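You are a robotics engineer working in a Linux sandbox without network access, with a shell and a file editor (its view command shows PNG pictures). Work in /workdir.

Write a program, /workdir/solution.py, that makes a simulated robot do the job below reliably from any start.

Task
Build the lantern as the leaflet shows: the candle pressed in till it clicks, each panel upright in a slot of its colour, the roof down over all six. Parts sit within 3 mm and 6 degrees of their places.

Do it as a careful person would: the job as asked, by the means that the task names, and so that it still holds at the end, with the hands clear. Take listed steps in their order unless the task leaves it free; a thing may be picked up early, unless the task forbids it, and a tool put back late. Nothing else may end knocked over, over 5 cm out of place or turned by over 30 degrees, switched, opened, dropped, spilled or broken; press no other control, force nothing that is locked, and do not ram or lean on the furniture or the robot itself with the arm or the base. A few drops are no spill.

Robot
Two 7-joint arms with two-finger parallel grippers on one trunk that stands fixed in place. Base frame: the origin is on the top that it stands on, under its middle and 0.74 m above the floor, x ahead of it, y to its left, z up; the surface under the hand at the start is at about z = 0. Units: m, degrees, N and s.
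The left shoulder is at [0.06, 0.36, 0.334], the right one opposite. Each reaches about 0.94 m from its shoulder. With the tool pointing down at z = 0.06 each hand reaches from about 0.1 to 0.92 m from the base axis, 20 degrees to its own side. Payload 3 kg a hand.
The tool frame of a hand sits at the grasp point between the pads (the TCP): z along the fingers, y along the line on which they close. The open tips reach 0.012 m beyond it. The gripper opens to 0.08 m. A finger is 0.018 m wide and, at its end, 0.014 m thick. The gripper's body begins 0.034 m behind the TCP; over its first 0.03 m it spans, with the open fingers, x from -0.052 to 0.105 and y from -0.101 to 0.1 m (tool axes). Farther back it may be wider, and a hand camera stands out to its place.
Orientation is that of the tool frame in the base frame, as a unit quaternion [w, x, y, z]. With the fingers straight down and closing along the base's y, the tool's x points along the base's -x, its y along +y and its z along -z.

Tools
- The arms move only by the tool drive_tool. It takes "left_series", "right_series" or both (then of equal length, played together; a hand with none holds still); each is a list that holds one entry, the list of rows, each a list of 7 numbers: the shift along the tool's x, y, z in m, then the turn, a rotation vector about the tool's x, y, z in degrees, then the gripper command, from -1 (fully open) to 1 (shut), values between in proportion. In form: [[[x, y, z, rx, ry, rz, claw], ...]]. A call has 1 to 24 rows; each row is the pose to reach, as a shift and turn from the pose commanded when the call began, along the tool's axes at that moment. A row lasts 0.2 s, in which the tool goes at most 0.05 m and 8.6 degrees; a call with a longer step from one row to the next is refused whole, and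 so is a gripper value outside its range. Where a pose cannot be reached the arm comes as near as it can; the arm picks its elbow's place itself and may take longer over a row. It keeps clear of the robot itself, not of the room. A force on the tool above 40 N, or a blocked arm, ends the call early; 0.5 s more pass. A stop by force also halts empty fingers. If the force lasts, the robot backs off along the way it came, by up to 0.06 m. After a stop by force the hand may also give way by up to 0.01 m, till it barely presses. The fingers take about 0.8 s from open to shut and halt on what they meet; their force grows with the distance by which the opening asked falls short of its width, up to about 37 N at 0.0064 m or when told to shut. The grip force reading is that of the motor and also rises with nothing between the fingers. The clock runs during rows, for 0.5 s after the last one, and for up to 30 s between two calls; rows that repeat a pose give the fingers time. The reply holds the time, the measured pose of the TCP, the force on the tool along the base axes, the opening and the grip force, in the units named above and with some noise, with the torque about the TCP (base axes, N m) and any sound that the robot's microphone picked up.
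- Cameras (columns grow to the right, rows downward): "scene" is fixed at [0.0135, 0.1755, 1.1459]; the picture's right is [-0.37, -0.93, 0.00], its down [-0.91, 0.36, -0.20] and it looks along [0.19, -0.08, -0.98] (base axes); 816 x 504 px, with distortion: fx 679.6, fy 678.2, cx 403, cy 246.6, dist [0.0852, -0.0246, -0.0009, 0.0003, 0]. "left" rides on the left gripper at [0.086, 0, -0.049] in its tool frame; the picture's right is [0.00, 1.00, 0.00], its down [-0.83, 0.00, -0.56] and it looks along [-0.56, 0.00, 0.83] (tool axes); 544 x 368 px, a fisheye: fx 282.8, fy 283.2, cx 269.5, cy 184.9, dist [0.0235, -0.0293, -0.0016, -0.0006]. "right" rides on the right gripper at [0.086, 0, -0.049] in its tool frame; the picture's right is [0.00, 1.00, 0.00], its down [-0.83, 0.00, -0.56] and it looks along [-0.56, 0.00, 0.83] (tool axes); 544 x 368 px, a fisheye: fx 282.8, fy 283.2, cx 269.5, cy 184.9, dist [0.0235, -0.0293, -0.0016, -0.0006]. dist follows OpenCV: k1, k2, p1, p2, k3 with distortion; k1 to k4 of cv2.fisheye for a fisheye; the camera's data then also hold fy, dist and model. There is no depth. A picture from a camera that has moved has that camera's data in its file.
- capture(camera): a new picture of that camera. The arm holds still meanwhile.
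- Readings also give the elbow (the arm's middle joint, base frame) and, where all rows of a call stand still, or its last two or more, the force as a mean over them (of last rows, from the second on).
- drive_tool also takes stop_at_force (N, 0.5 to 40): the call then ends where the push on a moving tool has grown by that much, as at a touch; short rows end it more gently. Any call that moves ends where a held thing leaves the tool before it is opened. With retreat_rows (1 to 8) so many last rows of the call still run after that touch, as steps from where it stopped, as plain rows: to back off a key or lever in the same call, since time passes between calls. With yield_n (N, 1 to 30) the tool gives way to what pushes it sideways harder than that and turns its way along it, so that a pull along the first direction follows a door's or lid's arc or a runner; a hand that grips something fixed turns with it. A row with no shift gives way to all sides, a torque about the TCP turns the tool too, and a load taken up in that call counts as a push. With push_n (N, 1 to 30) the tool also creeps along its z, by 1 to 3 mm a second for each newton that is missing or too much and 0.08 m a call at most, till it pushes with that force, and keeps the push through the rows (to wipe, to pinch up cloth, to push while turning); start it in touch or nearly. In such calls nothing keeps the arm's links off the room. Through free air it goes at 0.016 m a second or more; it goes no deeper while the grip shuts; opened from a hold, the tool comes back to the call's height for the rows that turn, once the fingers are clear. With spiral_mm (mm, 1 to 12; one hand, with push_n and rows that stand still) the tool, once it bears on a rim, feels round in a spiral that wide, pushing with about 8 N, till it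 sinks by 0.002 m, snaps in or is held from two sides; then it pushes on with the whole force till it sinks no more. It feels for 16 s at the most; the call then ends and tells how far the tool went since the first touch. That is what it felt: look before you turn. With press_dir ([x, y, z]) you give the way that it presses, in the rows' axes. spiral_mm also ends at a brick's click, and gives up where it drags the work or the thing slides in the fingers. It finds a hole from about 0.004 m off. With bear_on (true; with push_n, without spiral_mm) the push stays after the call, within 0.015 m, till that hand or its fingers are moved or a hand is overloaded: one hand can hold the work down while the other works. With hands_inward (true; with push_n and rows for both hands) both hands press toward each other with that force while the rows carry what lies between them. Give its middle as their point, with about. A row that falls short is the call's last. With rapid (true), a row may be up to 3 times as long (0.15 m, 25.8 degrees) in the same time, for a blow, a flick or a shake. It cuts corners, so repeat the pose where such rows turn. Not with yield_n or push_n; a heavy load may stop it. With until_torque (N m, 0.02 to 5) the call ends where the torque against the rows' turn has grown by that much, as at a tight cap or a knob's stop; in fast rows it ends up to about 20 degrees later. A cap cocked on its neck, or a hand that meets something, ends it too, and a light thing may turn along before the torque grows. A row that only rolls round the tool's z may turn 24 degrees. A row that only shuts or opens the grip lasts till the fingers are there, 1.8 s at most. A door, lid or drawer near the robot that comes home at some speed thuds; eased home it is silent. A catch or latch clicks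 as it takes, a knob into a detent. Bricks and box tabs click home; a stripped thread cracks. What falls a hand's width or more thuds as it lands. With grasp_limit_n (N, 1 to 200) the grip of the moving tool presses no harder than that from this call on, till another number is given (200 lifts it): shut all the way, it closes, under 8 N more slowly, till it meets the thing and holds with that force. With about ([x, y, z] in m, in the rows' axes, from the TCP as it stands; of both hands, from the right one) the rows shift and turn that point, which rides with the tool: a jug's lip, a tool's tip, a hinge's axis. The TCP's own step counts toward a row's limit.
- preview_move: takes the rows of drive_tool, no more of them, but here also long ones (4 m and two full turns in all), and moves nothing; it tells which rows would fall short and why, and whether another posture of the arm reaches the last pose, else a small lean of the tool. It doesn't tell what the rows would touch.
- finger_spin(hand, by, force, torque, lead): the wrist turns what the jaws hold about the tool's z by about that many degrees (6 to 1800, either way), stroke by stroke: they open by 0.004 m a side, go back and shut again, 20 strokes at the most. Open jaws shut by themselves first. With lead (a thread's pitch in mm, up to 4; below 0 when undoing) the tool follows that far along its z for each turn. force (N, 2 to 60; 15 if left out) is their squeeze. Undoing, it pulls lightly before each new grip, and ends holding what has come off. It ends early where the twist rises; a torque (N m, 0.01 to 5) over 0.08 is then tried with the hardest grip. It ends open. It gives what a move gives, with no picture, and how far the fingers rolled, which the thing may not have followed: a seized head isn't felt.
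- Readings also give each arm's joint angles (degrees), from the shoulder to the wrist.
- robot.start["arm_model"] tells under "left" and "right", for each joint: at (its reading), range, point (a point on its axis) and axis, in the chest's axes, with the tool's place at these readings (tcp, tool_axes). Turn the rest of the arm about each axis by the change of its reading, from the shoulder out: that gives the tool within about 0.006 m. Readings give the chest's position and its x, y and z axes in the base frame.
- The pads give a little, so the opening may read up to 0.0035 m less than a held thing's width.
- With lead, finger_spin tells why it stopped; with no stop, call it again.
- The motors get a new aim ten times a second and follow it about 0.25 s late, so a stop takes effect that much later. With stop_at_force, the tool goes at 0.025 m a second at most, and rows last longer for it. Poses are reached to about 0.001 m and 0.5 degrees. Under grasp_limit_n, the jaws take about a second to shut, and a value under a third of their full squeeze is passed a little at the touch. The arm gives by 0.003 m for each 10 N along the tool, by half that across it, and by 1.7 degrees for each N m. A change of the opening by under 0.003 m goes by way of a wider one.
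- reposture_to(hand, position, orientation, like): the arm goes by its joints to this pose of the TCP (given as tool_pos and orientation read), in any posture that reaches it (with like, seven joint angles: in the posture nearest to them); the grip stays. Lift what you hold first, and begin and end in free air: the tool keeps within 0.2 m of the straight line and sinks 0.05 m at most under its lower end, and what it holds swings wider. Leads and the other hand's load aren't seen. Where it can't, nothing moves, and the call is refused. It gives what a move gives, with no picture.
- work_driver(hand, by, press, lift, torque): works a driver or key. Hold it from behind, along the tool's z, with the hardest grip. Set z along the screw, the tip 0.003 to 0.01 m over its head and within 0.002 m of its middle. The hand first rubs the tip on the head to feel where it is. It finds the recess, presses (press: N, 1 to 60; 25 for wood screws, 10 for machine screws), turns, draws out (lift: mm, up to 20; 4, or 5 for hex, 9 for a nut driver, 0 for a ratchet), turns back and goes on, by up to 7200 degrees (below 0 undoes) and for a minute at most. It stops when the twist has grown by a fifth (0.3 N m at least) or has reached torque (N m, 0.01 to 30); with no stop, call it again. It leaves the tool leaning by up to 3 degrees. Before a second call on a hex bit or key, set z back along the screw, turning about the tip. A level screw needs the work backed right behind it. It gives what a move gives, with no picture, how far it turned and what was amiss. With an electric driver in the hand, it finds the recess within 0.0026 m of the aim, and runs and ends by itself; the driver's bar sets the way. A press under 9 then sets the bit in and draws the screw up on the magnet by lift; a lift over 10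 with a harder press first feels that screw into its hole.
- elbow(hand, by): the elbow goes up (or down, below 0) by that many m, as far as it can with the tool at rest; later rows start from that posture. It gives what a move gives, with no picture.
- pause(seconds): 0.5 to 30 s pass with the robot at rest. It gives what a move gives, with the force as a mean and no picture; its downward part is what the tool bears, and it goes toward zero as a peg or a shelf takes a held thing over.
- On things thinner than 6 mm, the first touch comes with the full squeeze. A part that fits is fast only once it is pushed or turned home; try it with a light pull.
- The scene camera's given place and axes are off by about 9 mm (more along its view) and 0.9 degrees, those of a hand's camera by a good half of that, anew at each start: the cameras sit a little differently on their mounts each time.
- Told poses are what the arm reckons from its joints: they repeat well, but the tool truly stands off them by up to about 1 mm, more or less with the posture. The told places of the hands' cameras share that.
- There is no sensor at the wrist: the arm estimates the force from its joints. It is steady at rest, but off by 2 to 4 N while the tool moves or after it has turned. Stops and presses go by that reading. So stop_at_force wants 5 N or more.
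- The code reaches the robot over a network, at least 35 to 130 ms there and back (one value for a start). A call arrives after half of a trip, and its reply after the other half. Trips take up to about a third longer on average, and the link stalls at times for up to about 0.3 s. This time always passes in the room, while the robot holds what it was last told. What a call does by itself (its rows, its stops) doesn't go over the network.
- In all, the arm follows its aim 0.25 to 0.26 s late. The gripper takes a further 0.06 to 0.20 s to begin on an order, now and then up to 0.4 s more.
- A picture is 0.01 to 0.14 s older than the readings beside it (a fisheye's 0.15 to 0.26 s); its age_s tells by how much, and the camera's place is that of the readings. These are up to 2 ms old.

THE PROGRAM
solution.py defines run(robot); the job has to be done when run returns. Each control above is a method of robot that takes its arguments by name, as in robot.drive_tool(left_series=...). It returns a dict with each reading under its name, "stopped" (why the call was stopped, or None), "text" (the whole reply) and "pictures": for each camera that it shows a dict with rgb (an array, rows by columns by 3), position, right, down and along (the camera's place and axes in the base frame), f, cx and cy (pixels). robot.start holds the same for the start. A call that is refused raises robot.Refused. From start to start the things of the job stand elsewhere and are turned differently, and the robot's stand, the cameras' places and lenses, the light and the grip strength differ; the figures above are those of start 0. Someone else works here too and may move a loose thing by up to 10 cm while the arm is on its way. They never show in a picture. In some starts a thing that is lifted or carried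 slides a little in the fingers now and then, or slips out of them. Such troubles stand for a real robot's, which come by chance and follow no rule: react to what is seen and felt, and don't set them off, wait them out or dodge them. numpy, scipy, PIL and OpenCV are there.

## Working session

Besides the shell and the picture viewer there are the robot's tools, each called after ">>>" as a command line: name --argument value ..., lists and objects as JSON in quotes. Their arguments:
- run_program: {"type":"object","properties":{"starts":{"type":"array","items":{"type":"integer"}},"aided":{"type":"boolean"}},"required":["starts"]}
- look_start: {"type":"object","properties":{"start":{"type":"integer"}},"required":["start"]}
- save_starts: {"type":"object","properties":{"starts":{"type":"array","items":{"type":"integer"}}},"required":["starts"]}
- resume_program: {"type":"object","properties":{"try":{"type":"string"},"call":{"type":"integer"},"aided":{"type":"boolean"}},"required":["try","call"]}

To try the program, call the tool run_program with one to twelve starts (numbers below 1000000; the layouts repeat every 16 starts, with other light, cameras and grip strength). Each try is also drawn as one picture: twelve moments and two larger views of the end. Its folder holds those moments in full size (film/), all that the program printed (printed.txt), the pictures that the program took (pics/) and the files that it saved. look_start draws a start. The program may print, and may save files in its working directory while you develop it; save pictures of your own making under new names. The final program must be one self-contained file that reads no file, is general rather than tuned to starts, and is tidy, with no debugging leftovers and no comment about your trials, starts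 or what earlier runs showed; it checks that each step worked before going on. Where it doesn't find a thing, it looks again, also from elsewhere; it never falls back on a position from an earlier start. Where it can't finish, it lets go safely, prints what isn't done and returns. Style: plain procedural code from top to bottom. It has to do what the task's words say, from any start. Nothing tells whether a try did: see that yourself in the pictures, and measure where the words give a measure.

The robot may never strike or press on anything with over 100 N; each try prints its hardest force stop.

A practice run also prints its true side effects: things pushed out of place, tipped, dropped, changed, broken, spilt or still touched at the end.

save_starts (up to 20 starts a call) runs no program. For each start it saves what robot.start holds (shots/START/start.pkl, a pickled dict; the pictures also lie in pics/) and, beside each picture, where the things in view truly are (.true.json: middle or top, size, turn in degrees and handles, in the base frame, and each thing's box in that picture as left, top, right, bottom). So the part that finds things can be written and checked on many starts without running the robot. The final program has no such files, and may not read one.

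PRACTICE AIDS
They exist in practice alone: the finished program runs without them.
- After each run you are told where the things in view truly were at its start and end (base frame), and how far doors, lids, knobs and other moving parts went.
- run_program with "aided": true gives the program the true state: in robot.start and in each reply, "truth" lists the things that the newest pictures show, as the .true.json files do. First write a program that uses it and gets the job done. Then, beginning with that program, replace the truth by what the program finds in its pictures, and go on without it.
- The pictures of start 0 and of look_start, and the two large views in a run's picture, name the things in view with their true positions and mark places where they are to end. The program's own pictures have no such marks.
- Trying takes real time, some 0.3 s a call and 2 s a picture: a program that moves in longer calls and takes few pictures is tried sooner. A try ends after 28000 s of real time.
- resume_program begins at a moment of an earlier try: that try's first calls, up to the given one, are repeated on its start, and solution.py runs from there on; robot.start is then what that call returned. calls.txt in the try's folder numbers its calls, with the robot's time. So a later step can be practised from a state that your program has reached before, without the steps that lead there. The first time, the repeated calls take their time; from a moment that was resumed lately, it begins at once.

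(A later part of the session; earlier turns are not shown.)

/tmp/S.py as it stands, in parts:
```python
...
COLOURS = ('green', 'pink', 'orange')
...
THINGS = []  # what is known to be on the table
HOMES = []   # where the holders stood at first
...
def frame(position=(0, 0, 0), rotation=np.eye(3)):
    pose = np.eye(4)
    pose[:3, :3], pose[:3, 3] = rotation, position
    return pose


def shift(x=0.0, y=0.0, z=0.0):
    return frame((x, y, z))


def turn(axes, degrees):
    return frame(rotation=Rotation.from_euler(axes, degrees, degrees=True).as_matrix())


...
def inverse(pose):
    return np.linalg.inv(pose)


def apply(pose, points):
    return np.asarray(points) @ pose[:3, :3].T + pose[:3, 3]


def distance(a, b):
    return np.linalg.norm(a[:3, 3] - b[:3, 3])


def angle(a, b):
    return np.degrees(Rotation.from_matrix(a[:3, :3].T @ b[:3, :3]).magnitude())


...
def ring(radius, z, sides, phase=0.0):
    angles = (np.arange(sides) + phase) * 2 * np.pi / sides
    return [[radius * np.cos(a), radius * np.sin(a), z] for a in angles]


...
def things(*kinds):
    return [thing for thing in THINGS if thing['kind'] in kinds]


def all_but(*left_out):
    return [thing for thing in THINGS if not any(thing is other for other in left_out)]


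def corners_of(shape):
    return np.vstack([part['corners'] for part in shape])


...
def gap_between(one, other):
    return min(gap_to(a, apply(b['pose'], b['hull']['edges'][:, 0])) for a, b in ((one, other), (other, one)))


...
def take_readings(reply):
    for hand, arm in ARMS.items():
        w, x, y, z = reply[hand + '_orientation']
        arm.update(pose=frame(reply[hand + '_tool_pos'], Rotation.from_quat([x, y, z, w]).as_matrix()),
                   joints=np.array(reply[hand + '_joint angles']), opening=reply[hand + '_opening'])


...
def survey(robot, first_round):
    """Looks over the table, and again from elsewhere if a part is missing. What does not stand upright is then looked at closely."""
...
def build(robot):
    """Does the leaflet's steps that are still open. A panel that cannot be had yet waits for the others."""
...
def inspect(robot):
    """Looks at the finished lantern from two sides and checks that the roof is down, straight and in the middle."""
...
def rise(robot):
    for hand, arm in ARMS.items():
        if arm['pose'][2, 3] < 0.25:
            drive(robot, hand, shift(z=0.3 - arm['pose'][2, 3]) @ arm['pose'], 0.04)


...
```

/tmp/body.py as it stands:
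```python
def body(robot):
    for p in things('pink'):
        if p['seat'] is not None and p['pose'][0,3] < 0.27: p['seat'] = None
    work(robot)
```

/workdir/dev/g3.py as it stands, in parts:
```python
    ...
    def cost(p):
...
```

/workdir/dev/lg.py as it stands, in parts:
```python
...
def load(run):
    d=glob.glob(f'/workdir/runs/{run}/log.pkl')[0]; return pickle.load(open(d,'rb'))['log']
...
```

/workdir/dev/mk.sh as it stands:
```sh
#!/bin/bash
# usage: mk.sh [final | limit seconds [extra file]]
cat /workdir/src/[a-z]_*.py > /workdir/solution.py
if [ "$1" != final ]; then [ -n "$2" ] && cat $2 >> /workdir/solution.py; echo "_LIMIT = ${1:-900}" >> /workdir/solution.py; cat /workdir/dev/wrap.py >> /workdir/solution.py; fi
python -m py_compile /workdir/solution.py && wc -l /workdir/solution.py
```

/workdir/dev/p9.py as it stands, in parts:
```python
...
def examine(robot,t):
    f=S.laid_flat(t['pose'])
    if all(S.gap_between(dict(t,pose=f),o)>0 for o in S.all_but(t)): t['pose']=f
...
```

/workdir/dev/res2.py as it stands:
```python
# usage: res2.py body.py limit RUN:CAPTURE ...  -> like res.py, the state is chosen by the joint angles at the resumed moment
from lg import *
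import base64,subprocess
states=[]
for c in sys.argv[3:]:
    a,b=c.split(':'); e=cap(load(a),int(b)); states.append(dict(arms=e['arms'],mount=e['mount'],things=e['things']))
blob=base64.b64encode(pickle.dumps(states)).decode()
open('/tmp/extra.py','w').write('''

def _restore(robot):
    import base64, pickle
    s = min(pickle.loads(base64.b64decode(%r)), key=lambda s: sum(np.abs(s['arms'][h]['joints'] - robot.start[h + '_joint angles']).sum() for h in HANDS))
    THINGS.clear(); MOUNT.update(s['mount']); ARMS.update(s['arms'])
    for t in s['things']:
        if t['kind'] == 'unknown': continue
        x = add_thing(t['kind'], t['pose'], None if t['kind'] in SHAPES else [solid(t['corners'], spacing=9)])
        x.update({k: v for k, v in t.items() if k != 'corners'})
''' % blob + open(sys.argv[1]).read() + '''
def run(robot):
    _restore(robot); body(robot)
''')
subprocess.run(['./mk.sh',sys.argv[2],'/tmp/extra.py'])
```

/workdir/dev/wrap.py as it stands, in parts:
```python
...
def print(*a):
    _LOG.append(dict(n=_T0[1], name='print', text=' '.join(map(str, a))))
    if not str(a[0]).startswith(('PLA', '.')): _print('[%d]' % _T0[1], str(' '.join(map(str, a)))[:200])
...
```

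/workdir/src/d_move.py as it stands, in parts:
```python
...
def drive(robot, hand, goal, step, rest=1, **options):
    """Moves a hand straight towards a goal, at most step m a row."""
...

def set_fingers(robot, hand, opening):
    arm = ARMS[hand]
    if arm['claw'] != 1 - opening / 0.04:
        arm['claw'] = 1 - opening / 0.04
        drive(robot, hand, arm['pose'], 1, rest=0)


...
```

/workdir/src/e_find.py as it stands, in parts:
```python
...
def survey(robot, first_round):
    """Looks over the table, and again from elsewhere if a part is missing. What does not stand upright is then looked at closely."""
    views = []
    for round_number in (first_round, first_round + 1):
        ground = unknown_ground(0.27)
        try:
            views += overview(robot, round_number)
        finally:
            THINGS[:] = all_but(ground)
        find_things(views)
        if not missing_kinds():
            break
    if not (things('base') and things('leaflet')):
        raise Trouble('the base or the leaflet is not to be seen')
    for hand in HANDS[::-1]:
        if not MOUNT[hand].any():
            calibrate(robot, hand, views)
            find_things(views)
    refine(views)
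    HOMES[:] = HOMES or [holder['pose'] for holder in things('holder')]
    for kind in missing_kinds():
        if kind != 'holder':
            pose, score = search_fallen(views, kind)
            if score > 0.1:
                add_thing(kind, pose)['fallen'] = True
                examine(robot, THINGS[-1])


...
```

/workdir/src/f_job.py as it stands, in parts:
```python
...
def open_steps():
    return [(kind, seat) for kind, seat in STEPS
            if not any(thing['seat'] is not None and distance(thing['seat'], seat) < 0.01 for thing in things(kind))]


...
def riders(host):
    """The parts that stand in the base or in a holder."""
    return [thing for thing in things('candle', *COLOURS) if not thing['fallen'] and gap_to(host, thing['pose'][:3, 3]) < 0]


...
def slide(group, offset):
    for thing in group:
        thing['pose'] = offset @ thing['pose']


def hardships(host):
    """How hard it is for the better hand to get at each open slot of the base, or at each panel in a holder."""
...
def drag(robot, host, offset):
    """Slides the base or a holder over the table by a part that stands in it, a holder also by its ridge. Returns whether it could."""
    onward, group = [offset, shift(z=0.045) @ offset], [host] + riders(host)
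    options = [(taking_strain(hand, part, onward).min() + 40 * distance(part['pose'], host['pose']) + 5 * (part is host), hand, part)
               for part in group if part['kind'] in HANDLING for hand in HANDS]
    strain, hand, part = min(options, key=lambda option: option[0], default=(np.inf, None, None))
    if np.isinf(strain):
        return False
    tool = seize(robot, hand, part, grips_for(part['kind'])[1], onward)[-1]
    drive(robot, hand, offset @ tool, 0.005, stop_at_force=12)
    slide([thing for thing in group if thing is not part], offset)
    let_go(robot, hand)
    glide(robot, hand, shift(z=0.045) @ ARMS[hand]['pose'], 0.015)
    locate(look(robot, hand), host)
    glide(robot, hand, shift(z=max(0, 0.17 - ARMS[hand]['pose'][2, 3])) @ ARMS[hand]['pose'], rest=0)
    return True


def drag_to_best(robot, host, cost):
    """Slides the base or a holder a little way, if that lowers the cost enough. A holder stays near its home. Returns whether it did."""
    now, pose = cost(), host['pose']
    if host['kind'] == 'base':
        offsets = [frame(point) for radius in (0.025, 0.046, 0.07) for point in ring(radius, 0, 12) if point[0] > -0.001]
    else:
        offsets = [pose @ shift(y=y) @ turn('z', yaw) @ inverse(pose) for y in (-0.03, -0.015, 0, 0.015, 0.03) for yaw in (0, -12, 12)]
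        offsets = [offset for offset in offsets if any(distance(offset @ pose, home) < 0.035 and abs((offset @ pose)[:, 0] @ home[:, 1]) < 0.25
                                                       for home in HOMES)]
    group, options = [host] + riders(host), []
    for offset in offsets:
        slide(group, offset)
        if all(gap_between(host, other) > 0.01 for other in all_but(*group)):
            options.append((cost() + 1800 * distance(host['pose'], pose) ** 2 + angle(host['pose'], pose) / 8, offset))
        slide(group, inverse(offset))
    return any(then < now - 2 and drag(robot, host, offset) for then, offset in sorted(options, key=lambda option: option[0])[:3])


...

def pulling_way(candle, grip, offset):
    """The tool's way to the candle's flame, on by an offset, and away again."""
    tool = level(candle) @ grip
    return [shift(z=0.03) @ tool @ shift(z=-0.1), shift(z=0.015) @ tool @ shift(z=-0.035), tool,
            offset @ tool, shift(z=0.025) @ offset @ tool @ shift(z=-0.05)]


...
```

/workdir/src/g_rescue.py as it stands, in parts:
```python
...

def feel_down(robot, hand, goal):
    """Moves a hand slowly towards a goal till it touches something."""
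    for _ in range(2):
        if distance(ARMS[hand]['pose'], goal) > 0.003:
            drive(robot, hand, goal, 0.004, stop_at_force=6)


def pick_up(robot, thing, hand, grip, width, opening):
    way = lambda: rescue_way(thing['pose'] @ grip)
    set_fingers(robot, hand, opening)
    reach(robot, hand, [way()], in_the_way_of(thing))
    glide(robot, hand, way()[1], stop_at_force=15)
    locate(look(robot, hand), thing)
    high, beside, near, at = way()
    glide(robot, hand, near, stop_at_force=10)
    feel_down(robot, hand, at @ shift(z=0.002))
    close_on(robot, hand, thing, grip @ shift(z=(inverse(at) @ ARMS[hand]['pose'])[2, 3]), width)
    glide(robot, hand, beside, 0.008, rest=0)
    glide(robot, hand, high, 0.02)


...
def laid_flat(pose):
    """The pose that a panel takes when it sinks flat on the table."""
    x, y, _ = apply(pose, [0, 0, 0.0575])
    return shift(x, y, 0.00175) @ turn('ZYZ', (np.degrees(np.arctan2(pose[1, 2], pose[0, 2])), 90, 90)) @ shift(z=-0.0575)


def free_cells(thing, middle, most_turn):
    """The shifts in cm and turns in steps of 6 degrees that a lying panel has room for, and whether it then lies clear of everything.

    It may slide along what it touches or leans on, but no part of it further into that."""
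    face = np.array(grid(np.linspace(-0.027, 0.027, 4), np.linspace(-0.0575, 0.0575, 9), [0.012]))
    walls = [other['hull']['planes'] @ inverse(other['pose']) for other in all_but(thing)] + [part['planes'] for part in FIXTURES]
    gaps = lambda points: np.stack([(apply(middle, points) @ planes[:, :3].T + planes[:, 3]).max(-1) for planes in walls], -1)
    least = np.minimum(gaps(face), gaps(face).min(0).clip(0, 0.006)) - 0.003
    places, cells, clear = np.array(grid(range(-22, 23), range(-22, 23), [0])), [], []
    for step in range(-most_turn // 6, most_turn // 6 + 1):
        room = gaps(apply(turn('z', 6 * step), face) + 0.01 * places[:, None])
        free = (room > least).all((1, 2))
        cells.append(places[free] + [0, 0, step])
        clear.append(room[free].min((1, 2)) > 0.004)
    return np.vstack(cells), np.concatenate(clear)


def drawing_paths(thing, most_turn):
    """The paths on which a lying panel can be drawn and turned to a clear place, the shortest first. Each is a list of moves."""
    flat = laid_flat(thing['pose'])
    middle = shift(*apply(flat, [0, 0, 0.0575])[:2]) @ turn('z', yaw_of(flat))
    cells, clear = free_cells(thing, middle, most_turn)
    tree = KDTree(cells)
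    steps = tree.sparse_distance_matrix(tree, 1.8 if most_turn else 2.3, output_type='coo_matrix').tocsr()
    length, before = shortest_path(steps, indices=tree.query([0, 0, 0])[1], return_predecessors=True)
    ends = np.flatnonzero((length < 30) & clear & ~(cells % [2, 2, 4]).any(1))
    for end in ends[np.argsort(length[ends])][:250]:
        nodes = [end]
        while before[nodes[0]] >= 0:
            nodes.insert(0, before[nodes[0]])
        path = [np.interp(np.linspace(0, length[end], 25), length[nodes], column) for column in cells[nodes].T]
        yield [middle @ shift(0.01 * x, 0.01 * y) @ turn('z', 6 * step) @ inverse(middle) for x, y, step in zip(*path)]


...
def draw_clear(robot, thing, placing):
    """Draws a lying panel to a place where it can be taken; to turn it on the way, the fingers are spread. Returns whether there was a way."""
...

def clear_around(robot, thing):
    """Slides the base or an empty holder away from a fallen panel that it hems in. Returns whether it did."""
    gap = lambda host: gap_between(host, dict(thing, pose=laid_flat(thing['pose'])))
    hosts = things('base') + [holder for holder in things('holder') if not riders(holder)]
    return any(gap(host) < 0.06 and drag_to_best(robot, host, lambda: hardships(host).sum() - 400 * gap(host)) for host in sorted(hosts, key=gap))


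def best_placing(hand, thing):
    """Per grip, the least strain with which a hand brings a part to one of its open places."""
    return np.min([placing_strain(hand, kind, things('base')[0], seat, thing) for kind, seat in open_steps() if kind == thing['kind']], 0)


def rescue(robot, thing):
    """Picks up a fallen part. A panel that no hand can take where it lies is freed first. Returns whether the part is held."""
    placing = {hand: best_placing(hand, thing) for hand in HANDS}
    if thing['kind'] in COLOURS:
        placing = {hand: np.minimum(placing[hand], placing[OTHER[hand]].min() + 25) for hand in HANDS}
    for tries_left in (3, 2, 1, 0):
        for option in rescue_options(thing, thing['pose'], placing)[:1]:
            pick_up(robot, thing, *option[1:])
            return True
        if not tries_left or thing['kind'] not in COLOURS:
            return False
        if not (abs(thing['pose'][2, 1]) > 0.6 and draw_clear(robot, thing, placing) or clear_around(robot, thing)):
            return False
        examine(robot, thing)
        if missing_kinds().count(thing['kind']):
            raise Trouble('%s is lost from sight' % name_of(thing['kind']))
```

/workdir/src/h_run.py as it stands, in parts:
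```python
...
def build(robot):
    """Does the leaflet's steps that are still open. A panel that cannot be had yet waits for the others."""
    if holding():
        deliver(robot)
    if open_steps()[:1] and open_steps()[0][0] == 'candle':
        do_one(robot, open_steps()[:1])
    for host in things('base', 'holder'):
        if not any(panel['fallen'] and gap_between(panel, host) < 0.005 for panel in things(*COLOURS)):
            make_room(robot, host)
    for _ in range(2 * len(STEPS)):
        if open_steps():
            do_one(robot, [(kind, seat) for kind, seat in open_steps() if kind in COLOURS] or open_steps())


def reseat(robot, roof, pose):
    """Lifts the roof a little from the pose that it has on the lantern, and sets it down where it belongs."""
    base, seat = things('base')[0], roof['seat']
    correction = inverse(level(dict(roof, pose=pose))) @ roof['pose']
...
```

View /workdir/runs/042_start16/film.png

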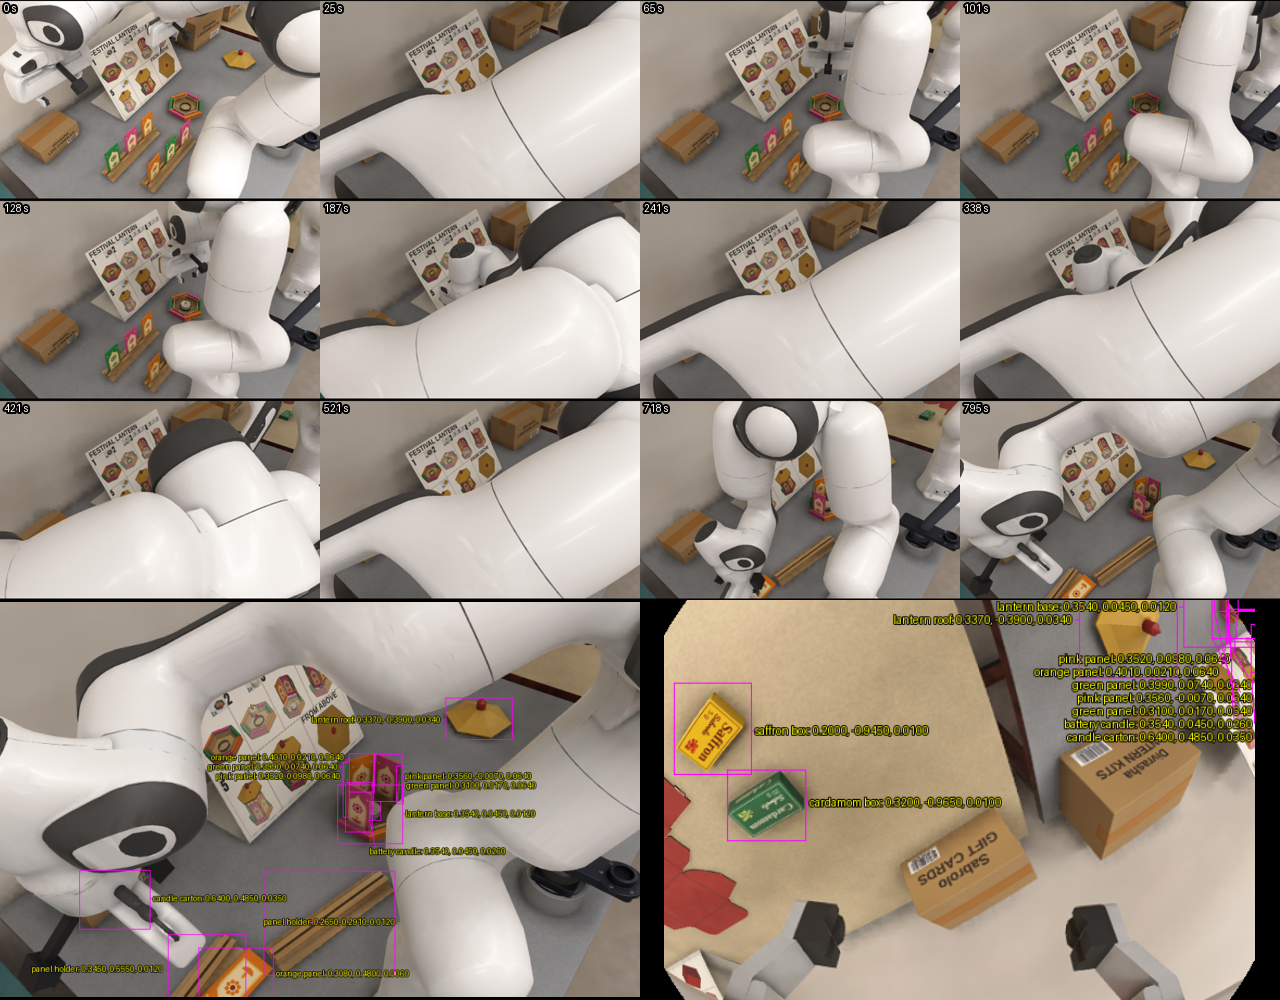

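```bash
cd /workdir/src; python - <<'E'
import re
def sub(f,a,b):
    s=open(f).read(); assert s.count(a)==1,(f,a,s.count(a)); open(f,'w').write(s.replace(a,b))
s=open('f_job.py').read()
a=s.index('def drag_to_best'); b=s.index('def pulling_way')
s=s[:a]+'''def home_of(holder):
    holders = things('holder')
    homes = min(HOMES, HOMES[::-1], key=lambda homes: sum(distance(other['pose'], home) for other, home in zip(holders, homes)))
    return next(home for other, home in zip(holders, homes) if other is holder)


def small_moves(host, farthest):
    """The offsets by which the base or a holder may be slid. A holder stays that near its home."""
    if host['kind'] == 'base':
        return [frame(point) for radius in (0.025, 0.046, 0.07) for point in ring(radius, 0, 12) if point[0] > -0.001]
    poses, home = [host['pose'] @ shift(y=y) @ turn('z', yaw) for y in np.linspace(-0.06, 0.06, 9) for yaw in (0, -12, 12)], home_of(host)
    return [pose @ inverse(host['pose']) for pose in poses if distance(pose, home) < farthest and abs(pose[:, 0] @ home[:, 1]) < 0.25]


def drag_to_best(robot, host, offsets, cost):
    """Slides the base or a holder by one of the offsets, if that lowers the cost enough. Returns whether it did."""
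    now, pose, group, options = cost(), host['pose'], [host] + riders(host), []
    for offset in offsets:
        slide(group, offset)
        if all(gap_between(host, other) > 0.01 for other in all_but(*group)):
            options.append((cost() + 1800 * distance(host['pose'], pose) ** 2 + angle(host['pose'], pose) / 8, offset))
        slide(group, inverse(offset))
    return any(then < now - 2 and drag(robot, host, offset) for then, offset in sorted(options, key=lambda option: option[0])[:5])


def make_room(robot, host):
    """Where the base or a holder stands too near the robot for the hands to get at it, slides it a little way off."""
    if (hardships(host) > 6).any():
        drag_to_best(robot, host, small_moves(host, 0.035), lambda: hardships(host).sum())


def put_back(robot, holder):
    """Slides a holder that has been moved well out of the way back towards its home."""
    home = home_of(holder)
    if distance(holder['pose'], home) > 0.04:
        offsets = [frame(share * (home - holder['pose'])[:3, 3]) for share in (0.4, 0.6, 0.8, 1)]
        drag_to_best(robot, holder, offsets, lambda: 1000 * distance(holder['pose'], home))


'''+s[b:]
open('f_job.py','w').write(s)
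sub('e_find.py',"    HOMES[:] = HOMES or [holder['pose'] for holder in things('holder')]\n","    if len(HOMES) < len(things('holder')):\n        HOMES[:] = [holder['pose'] for holder in things('holder')]\n")
sub('g_rescue.py','''def free_cells(''','''def gap_when_flat(panel, host):
    return gap_between(host, dict(panel, pose=laid_flat(panel['pose'])))


def is_propped(panel):
    """Whether a fallen panel rests on the base or on a holder, which may then come along when it is drawn."""
    return any(gap_when_flat(panel, host) < 0 for host in things('base', 'holder'))


def free_cells(''')
sub('g_rescue.py',"(length < 30) & clear","(length < (6 if is_propped(thing) else 30)) & clear")
sub('g_rescue.py','''    gap = lambda host: gap_between(host, dict(thing, pose=laid_flat(thing['pose'])))
    hosts = things('base') + [holder for holder in things('holder') if not riders(holder)]
    return any(gap(host) < 0.06 and drag_to_best(robot, host, lambda: hardships(host).sum() - 400 * gap(host)) for host in sorted(hosts, key=gap))
''','''    gap = lambda host: gap_when_flat(thing, host)
    hosts = [host for host in things('base', 'holder') if gap(host) < within and (host['kind'] == 'base' or not riders(host))]
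    return any(drag_to_best(robot, host, small_moves(host, 0.065), lambda: hardships(host).sum() - 400 * gap(host))
               for host in sorted(hosts, key=gap))
''')
sub('g_rescue.py','''def clear_around(robot, thing):
    """Slides the base or an empty holder away from a fallen panel that it hems in. Returns whether it did."""''','''def clear_around(robot, thing, within):
    """Slides the base or an empty holder away from a fallen panel, if it is that near. Returns whether it did."""''')
sub('g_rescue.py','''        if not (abs(thing['pose'][2, 1]) > 0.6 and draw_clear(robot, thing, placing) or clear_around(robot, thing)):
''','''        lying = abs(thing['pose'][2, 1]) > 0.6
        if not (clear_around(robot, thing, 0) or lying and draw_clear(robot, thing, placing) or clear_around(robot, thing, 0.06)):
''')
sub('h_run.py','''or open_steps())


def reseat''','''or open_steps())
    for holder in things('holder'):
        put_back(robot, holder)


def reseat''')
E
cd ../dev; cat p2.py | head -40; cat lay.py | head -40
```

```text
# random flat panels: how many can be picked / drawn
from mock import *
def scene(S,n,seed):
    rng=np.random.default_rng(seed*16+n); setup(S,n)
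    for h in S.HANDS: S.ARMS[h]['pose']=S.forward(h,S.ARMS[h]['joints'])[0][0]
    base=S.things('base')[0]; k=rng.integers(1,7)
    for kind,seat in S.STEPS[:k]:
        c=S.loose(kind); t=c[rng.integers(len(c))]; t['seat']=seat; t['pose']=base['pose']@seat
    c=S.loose(S.STEPS[k][0]); p=c[rng.integers(len(c))]; p['fallen']=True
    a,b=p['pose'][:2,3],(base['pose']@S.STEPS[k][1])[:2,3]
    while True:
        x,y=a+rng.random()*(b-a)+rng.normal(0,.06,2)
        p['pose']=S.shift(x,y,.00175)@S.turn('ZYZ',(rng.uniform(0,360),90,90))@S.shift(z=-.0575)
        pts=S.apply(p['pose'],p['hull']['edges'][:,0])
        if all(S.gap_between(p,o)>.001 for o in S.all_but(p)) and all((pts@f['planes'][:,:3].T+f['planes'][:,3]).max(1).min()>0 for f in S.FIXTURES): break
    placing={h:S.best_placing(h,p) for h in S.HANDS}
    return p,{h:np.minimum(placing[h],placing[S.OTHER[h]].min()+25) for h in S.HANDS}
class Found(Exception): pass
def found(*a,**k): raise Found
if __name__=='__main__':
    S=build(); S.set_fingers=found; res={}
    for seed in range(int(sys.argv[1]),int(sys.argv[2])):
        for n in range(16):
            p,placing=scene(S,n,seed); t=time.time()
            if S.rescue_options(p,p['pose'],placing): r='pick'
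            else:
                try: S.draw_clear(None,p,placing); r='none'
                except Found: r='draw'
            res[n,seed]=r
            print(n,seed,r,S.apply(p['pose'],[0,0,.0575])[:2],round(time.time()-t),flush=True)
    print({r:list(res.values()).count(r) for r in ('pick','draw','none')})
import re,pickle,numpy as np
def layouts():
    out={}
    for l in open('/workdir/truth16.txt'):
        if l.startswith('---'): cur=out.setdefault(int(l[3:]),[]); continue
        m=re.match(r'\s*(.*?) (\[.*?\]) (\[.*?\]) (\S+)',l)
        cur.append((m[1],eval(m[2]),eval(m[3]),float(m[4])))
    return out
def setup(S,n):
    s=pickle.load(open(f'/workdir/shots/{n}/start.pkl','rb'))
    S.THINGS.clear()
    for h in S.HANDS: S.ARMS[h]=dict(model=S.load_model(h,s),joints=np.array(s[h+'_joint angles']),opening=0.08,load=None,posture=np.zeros(7),failed=[])
    for name,c,size,yaw in layouts()[n]:
        T=S.shift(c[0],c[1],0)@S.turn('z',yaw)
        if 'carton' in name: S.add_thing('carton',T,[S.box((-size[0]/2,-size[1]/2,0),(size[0]/2,size[1]/2,size[2]),spacing=1)])
        elif 'leaflet' in name: S.add_thing('leaflet',T@S.turn('z',90)@S.shift(-.0965))
        elif name.endswith('panel'): S.add_thing(name.split()[0],T@S.shift(z=.006))
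        else: S.add_thing(name.split()[1],T)
    for p in S.things(*S.COLOURS):
        mates=[q for q in S.things(*S.COLOURS) if q is not p and S.distance(p['pose'],q['pose'])<.09 and abs((S.inverse(p['pose'])@q['pose'])[1,3])<.005]
        if len(mates)==2 and not any(S.distance(h['pose'],p['pose'])<.02 for h in S.things('holder')): S.add_thing('holder',p['pose']@S.shift(z=-.006))
    return s
```

```bash
cd /workdir/src; python - <<'E'
def sub(f,a,b):
    s=open(f).read(); assert s.count(a)==1,(f,a,s.count(a)); open(f,'w').write(s.replace(a,b))
sub('f_job.py',"if distance(holder['pose'], home) > 0.04:","if 0.04 < distance(holder['pose'], home) < 0.13:")
sub('g_rescue.py',"    return any(gap_when_flat(panel, host) < 0 for host in things('base', 'holder'))","    top = apply(panel['pose'], corners_of(panel['shape']))[:, 2].max()\n    return top > 0.006 and any(gap_when_flat(panel, host) < 0 for host in things('base', 'holder'))")
s=open('g_rescue.py').read()
a=s.index('def best_placing')
s=s[:a]+'''def free_panel(robot, panel, placing):
    """Moves a fallen panel that no hand can take, or what it rests on or is hemmed in by. Returns whether it found a way to."""
    return (is_propped(panel) and clear_around(robot, panel, 0)
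            or abs(panel['pose'][2, 1]) > 0.6 and draw_clear(robot, panel, placing)
            or clear_around(robot, panel, 0.06))


'''+s[a:]
a=s.index("        if not tries_left or thing['kind']"); b=s.index("        examine(robot, thing)")
s=s[:a]+'''        if not (tries_left and thing['kind'] in COLOURS and free_panel(robot, thing, placing)):
            return False
'''+s[b:]
open('g_rescue.py','w').write(s)
E
tail -32 g_rescue.py; cd ../dev; (OMP_NUM_THREADS=1 timeout 250 python p9.py 039_start16:567 039_start16:142 > /tmp/a1.txt 2>&1 & OMP_NUM_THREADS=1 timeout 250 python p9.py 041_start30:11 039_start23:176 > /tmp/a2.txt 2>&1; wait); cat /tmp/a1.txt /tmp/a2.txt
```

```text
    hosts = [host for host in things('base', 'holder') if gap(host) < within and (host['kind'] == 'base' or not riders(host))]
    return any(drag_to_best(robot, host, small_moves(host, 0.065), lambda: hardships(host).sum() - 400 * gap(host))
               for host in sorted(hosts, key=gap))


def free_panel(robot, panel, placing):
    """Moves a fallen panel that no hand can take, or what it rests on or is hemmed in by. Returns whether it found a way to."""
    return (is_propped(panel) and clear_around(robot, panel, 0)
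            or abs(panel['pose'][2, 1]) > 0.6 and draw_clear(robot, panel, placing)
            or clear_around(robot, panel, 0.06))


def best_placing(hand, thing):
    """Per grip, the least strain with which a hand brings a part to one of its open places."""
    return np.min([placing_strain(hand, kind, things('base')[0], seat, thing) for kind, seat in open_steps() if kind == thing['kind']], 0)


def rescue(robot, thing):
    """Picks up a fallen part. A panel that no hand can take where it lies is freed first. Returns whether the part is held."""
    placing = {hand: best_placing(hand, thing) for hand in HANDS}
    if thing['kind'] in COLOURS:
        placing = {hand: np.minimum(placing[hand], placing[OTHER[hand]].min() + 25) for hand in HANDS}
    for tries_left in (3, 2, 1, 0):
        for option in rescue_options(thing, thing['pose'], placing)[:1]:
            pick_up(robot, thing, *option[1:])
            return True
        if not (tries_left and thing['kind'] in COLOURS and free_panel(robot, thing, placing)):
            return False
        examine(robot, thing)
        if missing_kinds().count(thing['kind']):
            raise Trouble('%s is lost from sight' % name_of(thing['kind']))

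DRAG [0.376 0.339] 92 [0.436 0.342] 92 ['clear_around', '<genexpr>', 'drag_to_best', '<genexpr>'] [0.346 0.199 0.014] 0.9
True
Traceback (most recent call last):
  File "/workdir/dev/p9.py", line 36, in <module>
    t=time.time(); n,out=trial(S,int(a) if a.isdigit() else int(a.split('start')[1])%16,mod,quiet=True)
                         ~~~~~^^^^^^^^^^^^^^^^^^^^^^^^^^^^^^^^^^^^^^^^^^^^^^^^^^^^^^^^^^^^^^^^^^^^^^^^^
  File "/workdir/dev/mock.py", line 54, in trial
    S.fit=fit; t=time.time(); S.run(m)
                              ~~~~~^^^
  File "/tmp/S.py", line 1690, in run
    done = work(robot)
  File "/workdir/dev/p9.py", line 34, in w
    def w(robot): S.THINGS[:]=keep; return work(robot)
                                           ~~~~^^^^^^^
  File "/workdir/dev/p9.py", line 14, in work
    try: S.rise(robot); S.build(robot); return True
                        ~~~~~~~^^^^^^^
  File "/tmp/S.py", line 1608, in build
    put_back(robot, holder)
    ~~~~~~~~^^^^^^^^^^^^^^^
  File "/tmp/S.py", line 1303, in put_back
    drag_to_best(robot, holder, offsets, lambda: 1000 * distance(holder['pose'], home))
    ~~~~~~~~~~~~^^^^^^^^^^^^^^^^^^^^^^^^^^^^^^^^^^^^^^^^^^^^^^^^^^^^^^^^^^^^^^^^^^^^^^^
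  File "/tmp/S.py", line 1289, in drag_to_best
    return any(then < now - 2 and drag(robot, host, offset) for then, offset in sorted(options, key=lambda option: option[0])[:5])
  File "/tmp/S.py", line 1289, in <genexpr>
    return any(then < now - 2 and drag(robot, host, offset) for then, offset in sorted(options, key=lambda option: option[0])[:5])
                                  ~~~~^^^^^^^^^^^^^^^^^^^^^
  File "/workdir/dev/p9.py", line 24, in dd
    import traceback; t=[t for t in S.THINGS if t['fallen']][0]; print('DRAG',h['pose'][:2,3].round(3),round(S.yaw_of(h['pose'])),(o@h['pose'])[:2,3].round(3),round(S.yaw_of(o@h['pose'])),[f.name for f in traceback.extract_stack()][-5:-1],t['pose'][:3,3].round(3),t['pose'][2,1].round(2)); x=_d(r,h,o); print(x); return x
                        ~~~~~~~~~~~~~~~~~~~~~~~~~~~~~~~~~~~~^^^
IndexError: list index out of range
DRAG [ 0.22  -0.118] 127 [ 0.281 -0.153] 127 ['clear_around', '<genexpr>', 'drag_to_best', '<genexpr>'] [0.184 0.061 0.003] 1.0
True
041_start30:11 built 8 69 s 353 MB ['drag base [ 0.06 -0.04]', 'draw 0 0.04', 'pick']
039_start23:176 built 6 148 s 369 MB ['neither hand can get the pink panel', 'neither hand can get the pink panel', 'Not done: the pink panel, the roof.']
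```

```bash
cd /workdir/dev; python - <<'E'
from lg import *
np.set_printoptions(precision=3,suppress=True)
for r,n in (('039_start23',176),('040_start23',11)):
    L=load(r); f=[x for x in L if x['n']==n and x['name']=='fit'][-1]; print(f['pose'],f['shares'])
E
(OMP_NUM_THREADS=1 timeout 250 python p8.py 039_start16:567 039_start16:142 > /tmp/a1.txt 2>&1 & OMP_NUM_THREADS=1 timeout 250 python p8.py 042_start16:45 > /tmp/a2.txt 2>&1; wait); cat /tmp/a1.txt /tmp/a2.txt; python lg.py 040_start23 pics 3 4 8 11
```

```text
[[-0.958 -0.123 -0.26   0.231]
 [ 0.259  0.031 -0.965 -0.106]
 [ 0.127 -0.992  0.002  0.05 ]
 [ 0.     0.     0.     1.   ]] [0.297 0.356 0.39 ]
[[ 0.001 -0.965 -0.26   0.207]
 [ 0.002  0.26  -0.965 -0.1  ]
 [ 1.     0.001  0.002  0.028]
 [ 0.     0.     0.     1.   ]] [1.    0.679 0.729]
039_start16:567 built 8 14 s 359 MB ['drag holder [0.06 0.  ]', 'pick', 'drag holder [-0.06 -0.  ]']
039_start16:142 built 8 33 s 377 MB ['drag holder [-0.06  0.01]', 'drag holder [-0.04  0.01]', 'drag holder [-0.06  0.01]', 'drag holder [-0.04  0.01]', 'drag holder [-0.03  0.01]', 'drag holder [-0.03 -0.  ]', 'drag holder [-0.01 -0.  ]', 'drag holder [-0.03 -0.  ]', 'drag holder [0.06 0.  ]', 'pick', 'drag holder [-0.06 -0.  ]']
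042_start16:45 built 8 14 s 347 MB ['drag holder [0.04 0.  ]', 'pick', 'drag holder [-0.04 -0.  ]']
Traceback (most recent call last):
  File "/workdir/dev/lg.py", line 29, in <module>
    S=build('ab'); ns=list(map(int,a[2:])); mont([cv2.imdecode(cap(L,n)['jpg'],1)[:,:,::-1] for n in ns],ns,int(a[1]))
                                                               ~~~^^^^^
  File "/workdir/dev/lg.py", line 8, in cap
    def cap(L,n): return [e for e in L if e['n']==n and e['name']=='capture'][0]
                         ~~~~~~~~~~~~~~~~~~~~~~~~~~~~~~~~~~~~~~~~~~~~~~~~~~~~^^^
IndexError: list index out of range
```

```bash
cd /workdir/dev; cat > b9.py <<'E'
def body(robot):
    take_readings(robot.start)
    HOMES[:] = [h['pose'] for h in things('holder')]
    for attempt in range(2):
        try:
            rise(robot)
            if attempt:
                survey(robot, attempt)
            else:
                examine(robot, [t for t in THINGS if t['fallen']][0])
            build(robot)
            inspect(robot)
            break
        except Trouble as t:
            print(t)
    rise(robot)
E
python res2.py b9.py 600 039_start16:309
```

```text
1805 /workdir/solution.py
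```

>>> resume_program --try "039_start16" --call 309 --aided true

```text
start 16: the program ran to its end; ended at 964 s after 199 calls; force stops 0; side effects: none; picture: runs/043_start16/film.png
truly, at the start (base frame, m): lantern base middle [0.354, 0.044, 0.012], turned -178.0 degrees; pink panel middle [0.252, 0.201, 0.064], turned -88.0 degrees; orange panel middle [0.247, 0.373, 0.064], turned -88.0 degrees; green panel middle [0.374, 0.426, 0.064], turned -89.0 degrees; pink panel middle [0.376, 0.34, 0.064], turned -89.0 degrees; orange panel middle [0.378, 0.254, 0.064], turned -89.0 degrees; green panel middle [0.25, 0.287, 0.064], turned -88.0 degrees; lantern roof middle [0.337, -0.39, 0.034], turned 140.0 degrees; leaflet middle [0.603, 0.052, 0.133], turned -87.0 degrees; candle carton middle [0.64, 0.485, 0.035], turned -84.0 degrees; panel holder middle [0.376, 0.34, 0.012], turned -89.0 degrees; panel holder middle [0.25, 0.287, 0.012], turned -88.0 degrees
truly, at the end (base frame, m): lantern base middle [0.388, -0.015, 0.012], turned -178.0 degrees; pink panel middle [0.385, 0.038, 0.064], turned -178.0 degrees; orange panel middle [0.434, -0.04, 0.064], turned 63.0 degrees; green panel middle [0.432, 0.014, 0.064], turned 123.0 degrees; pink panel middle [0.389, -0.067, 0.064], turned -178.0 degrees; orange panel middle [0.359, 0.221, 0.006], turned 16.0 degrees; green panel middle [0.343, -0.043, 0.064], turned -58.0 degrees; lantern roof middle [0.337, -0.39, 0.034], turned 140.0 degrees; battery candle middle [0.388, -0.015, 0.026], turned -177.0 degrees; panel holder middle [0.418, 0.311, 0.012], turned -91.0 degrees; panel holder middle [0.279, 0.287, 0.012], turned -101.0 degrees; saffron box middle [0.2, -0.945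, 0.01], turned -82.0 degrees; cardamom box middle [0.32, -0.965, 0.01], turned -96.0 degrees; leaflet middle [0.603, 0.052, 0.133], turned -87.0 degrees; candle carton middle [0.64, 0.485, 0.035], turned -84.0 degrees
[95] neither hand can get the orange panel
[198] neither hand can get the orange panel
calls 199 wall 372 began 19:53:19 built 6
```

```bash
cd /workdir/dev; python lg.py 043_start16 1 200 | cut -c1-150 | grep  ">>\|fit \['or\|fit \['ho" | head -70; python - <<'E'
from lg import *
L=load('043_start16'); print([e['n'] for e in L if e['name']=='capture'])
E
```

```text
1    >> PLAN examine orange [0.346 0.199 0.016]
11    fit ['orange'] [346.5 199.2  14.4] 2.4 d [-0.7  3.8  2. ] [ 0.2 -1.4 -8.1] [0.69 0.87 0.58]
11    >> PLAN drag holder [0.06  0.003]
21    fit ['holder'] [376.1 339.1  -0. ] 92.5 d [-0.4 -0.5 -0. ] [-0.  0.  0.] [0.64]
29    fit ['holder'] [436.1 342.1   0. ] 92.6 d [ 0.5  0.1 -0. ] [-0.  0. -0.] [0.61]
30    >> PLAN examine orange [0.347 0.199 0.014]
45    fit ['orange'] [407.3 200.3   8.2] 21.7 d [0.  0.7 0.6] [-0.3 -0.   1. ] [0.95 0.12 0.77]
45    >> PLAN draw orange right 0 to [0.403 0.156] -158
57    >> PLAN examine orange [0.403 0.156 0.002]
71    fit ['orange'] [394.8 155.1   7.6] -164.5 d [-0.5  2.3  2.5] [ 1.5  1.1 -3.7] [1.   0.49 0.95]
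71    >> PLAN draw orange right 0 to [0.37  0.169] -165
81    >> PLAN examine orange [0.37  0.169 0.002]
95    fit ['orange'] [374.5 166.1   7.6] 16.1 d [-1.9  2.   1.3] [ 2.1  1.2 -3.6] [1.   0.25 0.82]
95    >> neither hand can get the orange panel
145    fit ['holder'] [279.  286.7  -0. ] 79.0 d [-3.1 -1.6 -0. ] [-0. -0.  1.] [0.61 0.54 0.6  0.   0.54 0.73 0.55 0.53 0.57 0.5  0.54 0.56]
145    fit ['holder'] [417.9 311.   -0. ] 89.3 d [-4.7 -6.2 -0. ] [ 0.  -0.   2.3] [0.51 0.53 0.49 0.   0.5  0.47 0.54 0.51 0.48 0.27 0.51 0.45]
145    >> PLAN examine orange [0.376 0.167 0.008]
164    fit ['orange'] [374.1 165.9   7.4] 16.0 d [-0.3  0.6  0.1] [0.3 0.1 1. ] [0.64 0.97 0.  ]
164    >> PLAN drag holder [-0.059  0.011]
164    >> PLAN drag holder [-0.059  0.011]
164    >> PLAN drag holder [-0.059  0.011]
164    >> PLAN drag holder [-0.044  0.009]
164    >> PLAN drag holder [-0.044  0.009]
164    >> PLAN drag base [ 0.035 -0.061]
182    >> PLAN examine orange [0.374 0.166 0.007]
198    fit ['orange'] [374.3 166.1   7.6] 16.1 d [-0.9  1.2  0.3] [ 1.3 -0.3 -1.2] [0.69 0.95 0.95]
198    >> PLAN drag holder [-0.059  0.011]
198    >> PLAN drag holder [-0.059  0.011]
198    >> PLAN drag holder [-0.059  0.011]
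198    >> PLAN drag holder [-0.044  0.009]
198    >> PLAN drag holder [-0.044  0.009]
198    >> neither hand can get the orange panel
[4, 7, 11, 21, 29, 38, 42, 45, 64, 67, 71, 88, 92, 95, 100, 103, 106, 113, 116, 119, 125, 129, 132, 138, 142, 145, 153, 159, 164, 173, 181, 190, 193, 198]
```

```bash
cd /workdir/src; python - <<'E'
def sub(f,a,b):
    s=open(f).read(); assert s.count(a)==1,(f,a,s.count(a)); open(f,'w').write(s.replace(a,b))
sub('f_job.py','''    drive(robot, hand, offset @ tool, 0.005, stop_at_force=12)
    slide([thing for thing in group if thing is not part], offset)
''','''    if riders(host):
        drive(robot, hand, offset @ tool, 0.005, stop_at_force=12)
    else:
        drive(robot, hand, shift(z=0.05) @ tool, 0.005)
        drive(robot, hand, shift(z=0.05) @ offset @ tool, 0.01)
        feel_down(robot, hand, offset @ tool)
    slide([thing for thing in group if thing is not part], offset)
''')
sub('f_job.py','''    """Slides the base or a holder over the table by a part that stands in it, a holder also by its ridge. Returns whether it could."""''','''    """Slides the base or a holder over the table by a part that stands in it, a holder also by its ridge. Returns whether it could.

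    An empty holder is lifted over instead, so that a fallen panel that rests on it stays behind."""''')
s=open('g_rescue.py').read()
a=s.index('def feel_down'); b=s.index('def pick_up')
fd=s[a:b]; open('g_rescue.py','w').write(s[:a]+s[b:])
sub('d_move.py','def set_fingers(',fd+'def set_fingers(')
E
cd ../dev; python res2.py b9.py 600 039_start16:309
```

```text
1812 /workdir/solution.py
```

>>> resume_program --try "039_start16" --call 309 --aided true

```text
start 16: the program ran to its end; ended at 874 s after 160 calls; force stops 0; side effects: none; picture: runs/044_start16/film.png
truly, at the start (base frame, m): lantern base middle [0.354, 0.044, 0.012], turned -178.0 degrees; pink panel middle [0.252, 0.201, 0.064], turned -88.0 degrees; orange panel middle [0.247, 0.373, 0.064], turned -88.0 degrees; green panel middle [0.374, 0.426, 0.064], turned -89.0 degrees; pink panel middle [0.376, 0.34, 0.064], turned -89.0 degrees; orange panel middle [0.378, 0.254, 0.064], turned -89.0 degrees; green panel middle [0.25, 0.287, 0.064], turned -88.0 degrees; lantern roof middle [0.337, -0.39, 0.034], turned 140.0 degrees; leaflet middle [0.603, 0.052, 0.133], turned -87.0 degrees; candle carton middle [0.64, 0.485, 0.035], turned -84.0 degrees; panel holder middle [0.376, 0.34, 0.012], turned -89.0 degrees; panel holder middle [0.25, 0.287, 0.012], turned -88.0 degrees
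truly, at the end (base frame, m): lantern base middle [0.354, 0.045, 0.012], turned -178.0 degrees; pink panel middle [0.352, 0.097, 0.064], turned -178.0 degrees; orange panel middle [0.401, 0.02, 0.064], turned 63.0 degrees; green panel middle [0.398, 0.074, 0.064], turned 122.0 degrees; pink panel middle [0.356, -0.008, 0.064], turned -177.0 degrees; orange panel middle [0.308, 0.069, 0.064], turned 62.0 degrees; green panel middle [0.31, 0.017, 0.064], turned -58.0 degrees; lantern roof middle [0.354, 0.044, 0.147], turned 123.0 degrees; panel holder middle [0.278, 0.287, 0.012], turned -101.0 degrees; leaflet middle [0.603, 0.052, 0.133], turned -87.0 degrees; panel holder middle [0.376, 0.341, 0.012], turned -88.0 degrees
calls 160 wall 209 began 20:01:00 built 8
```

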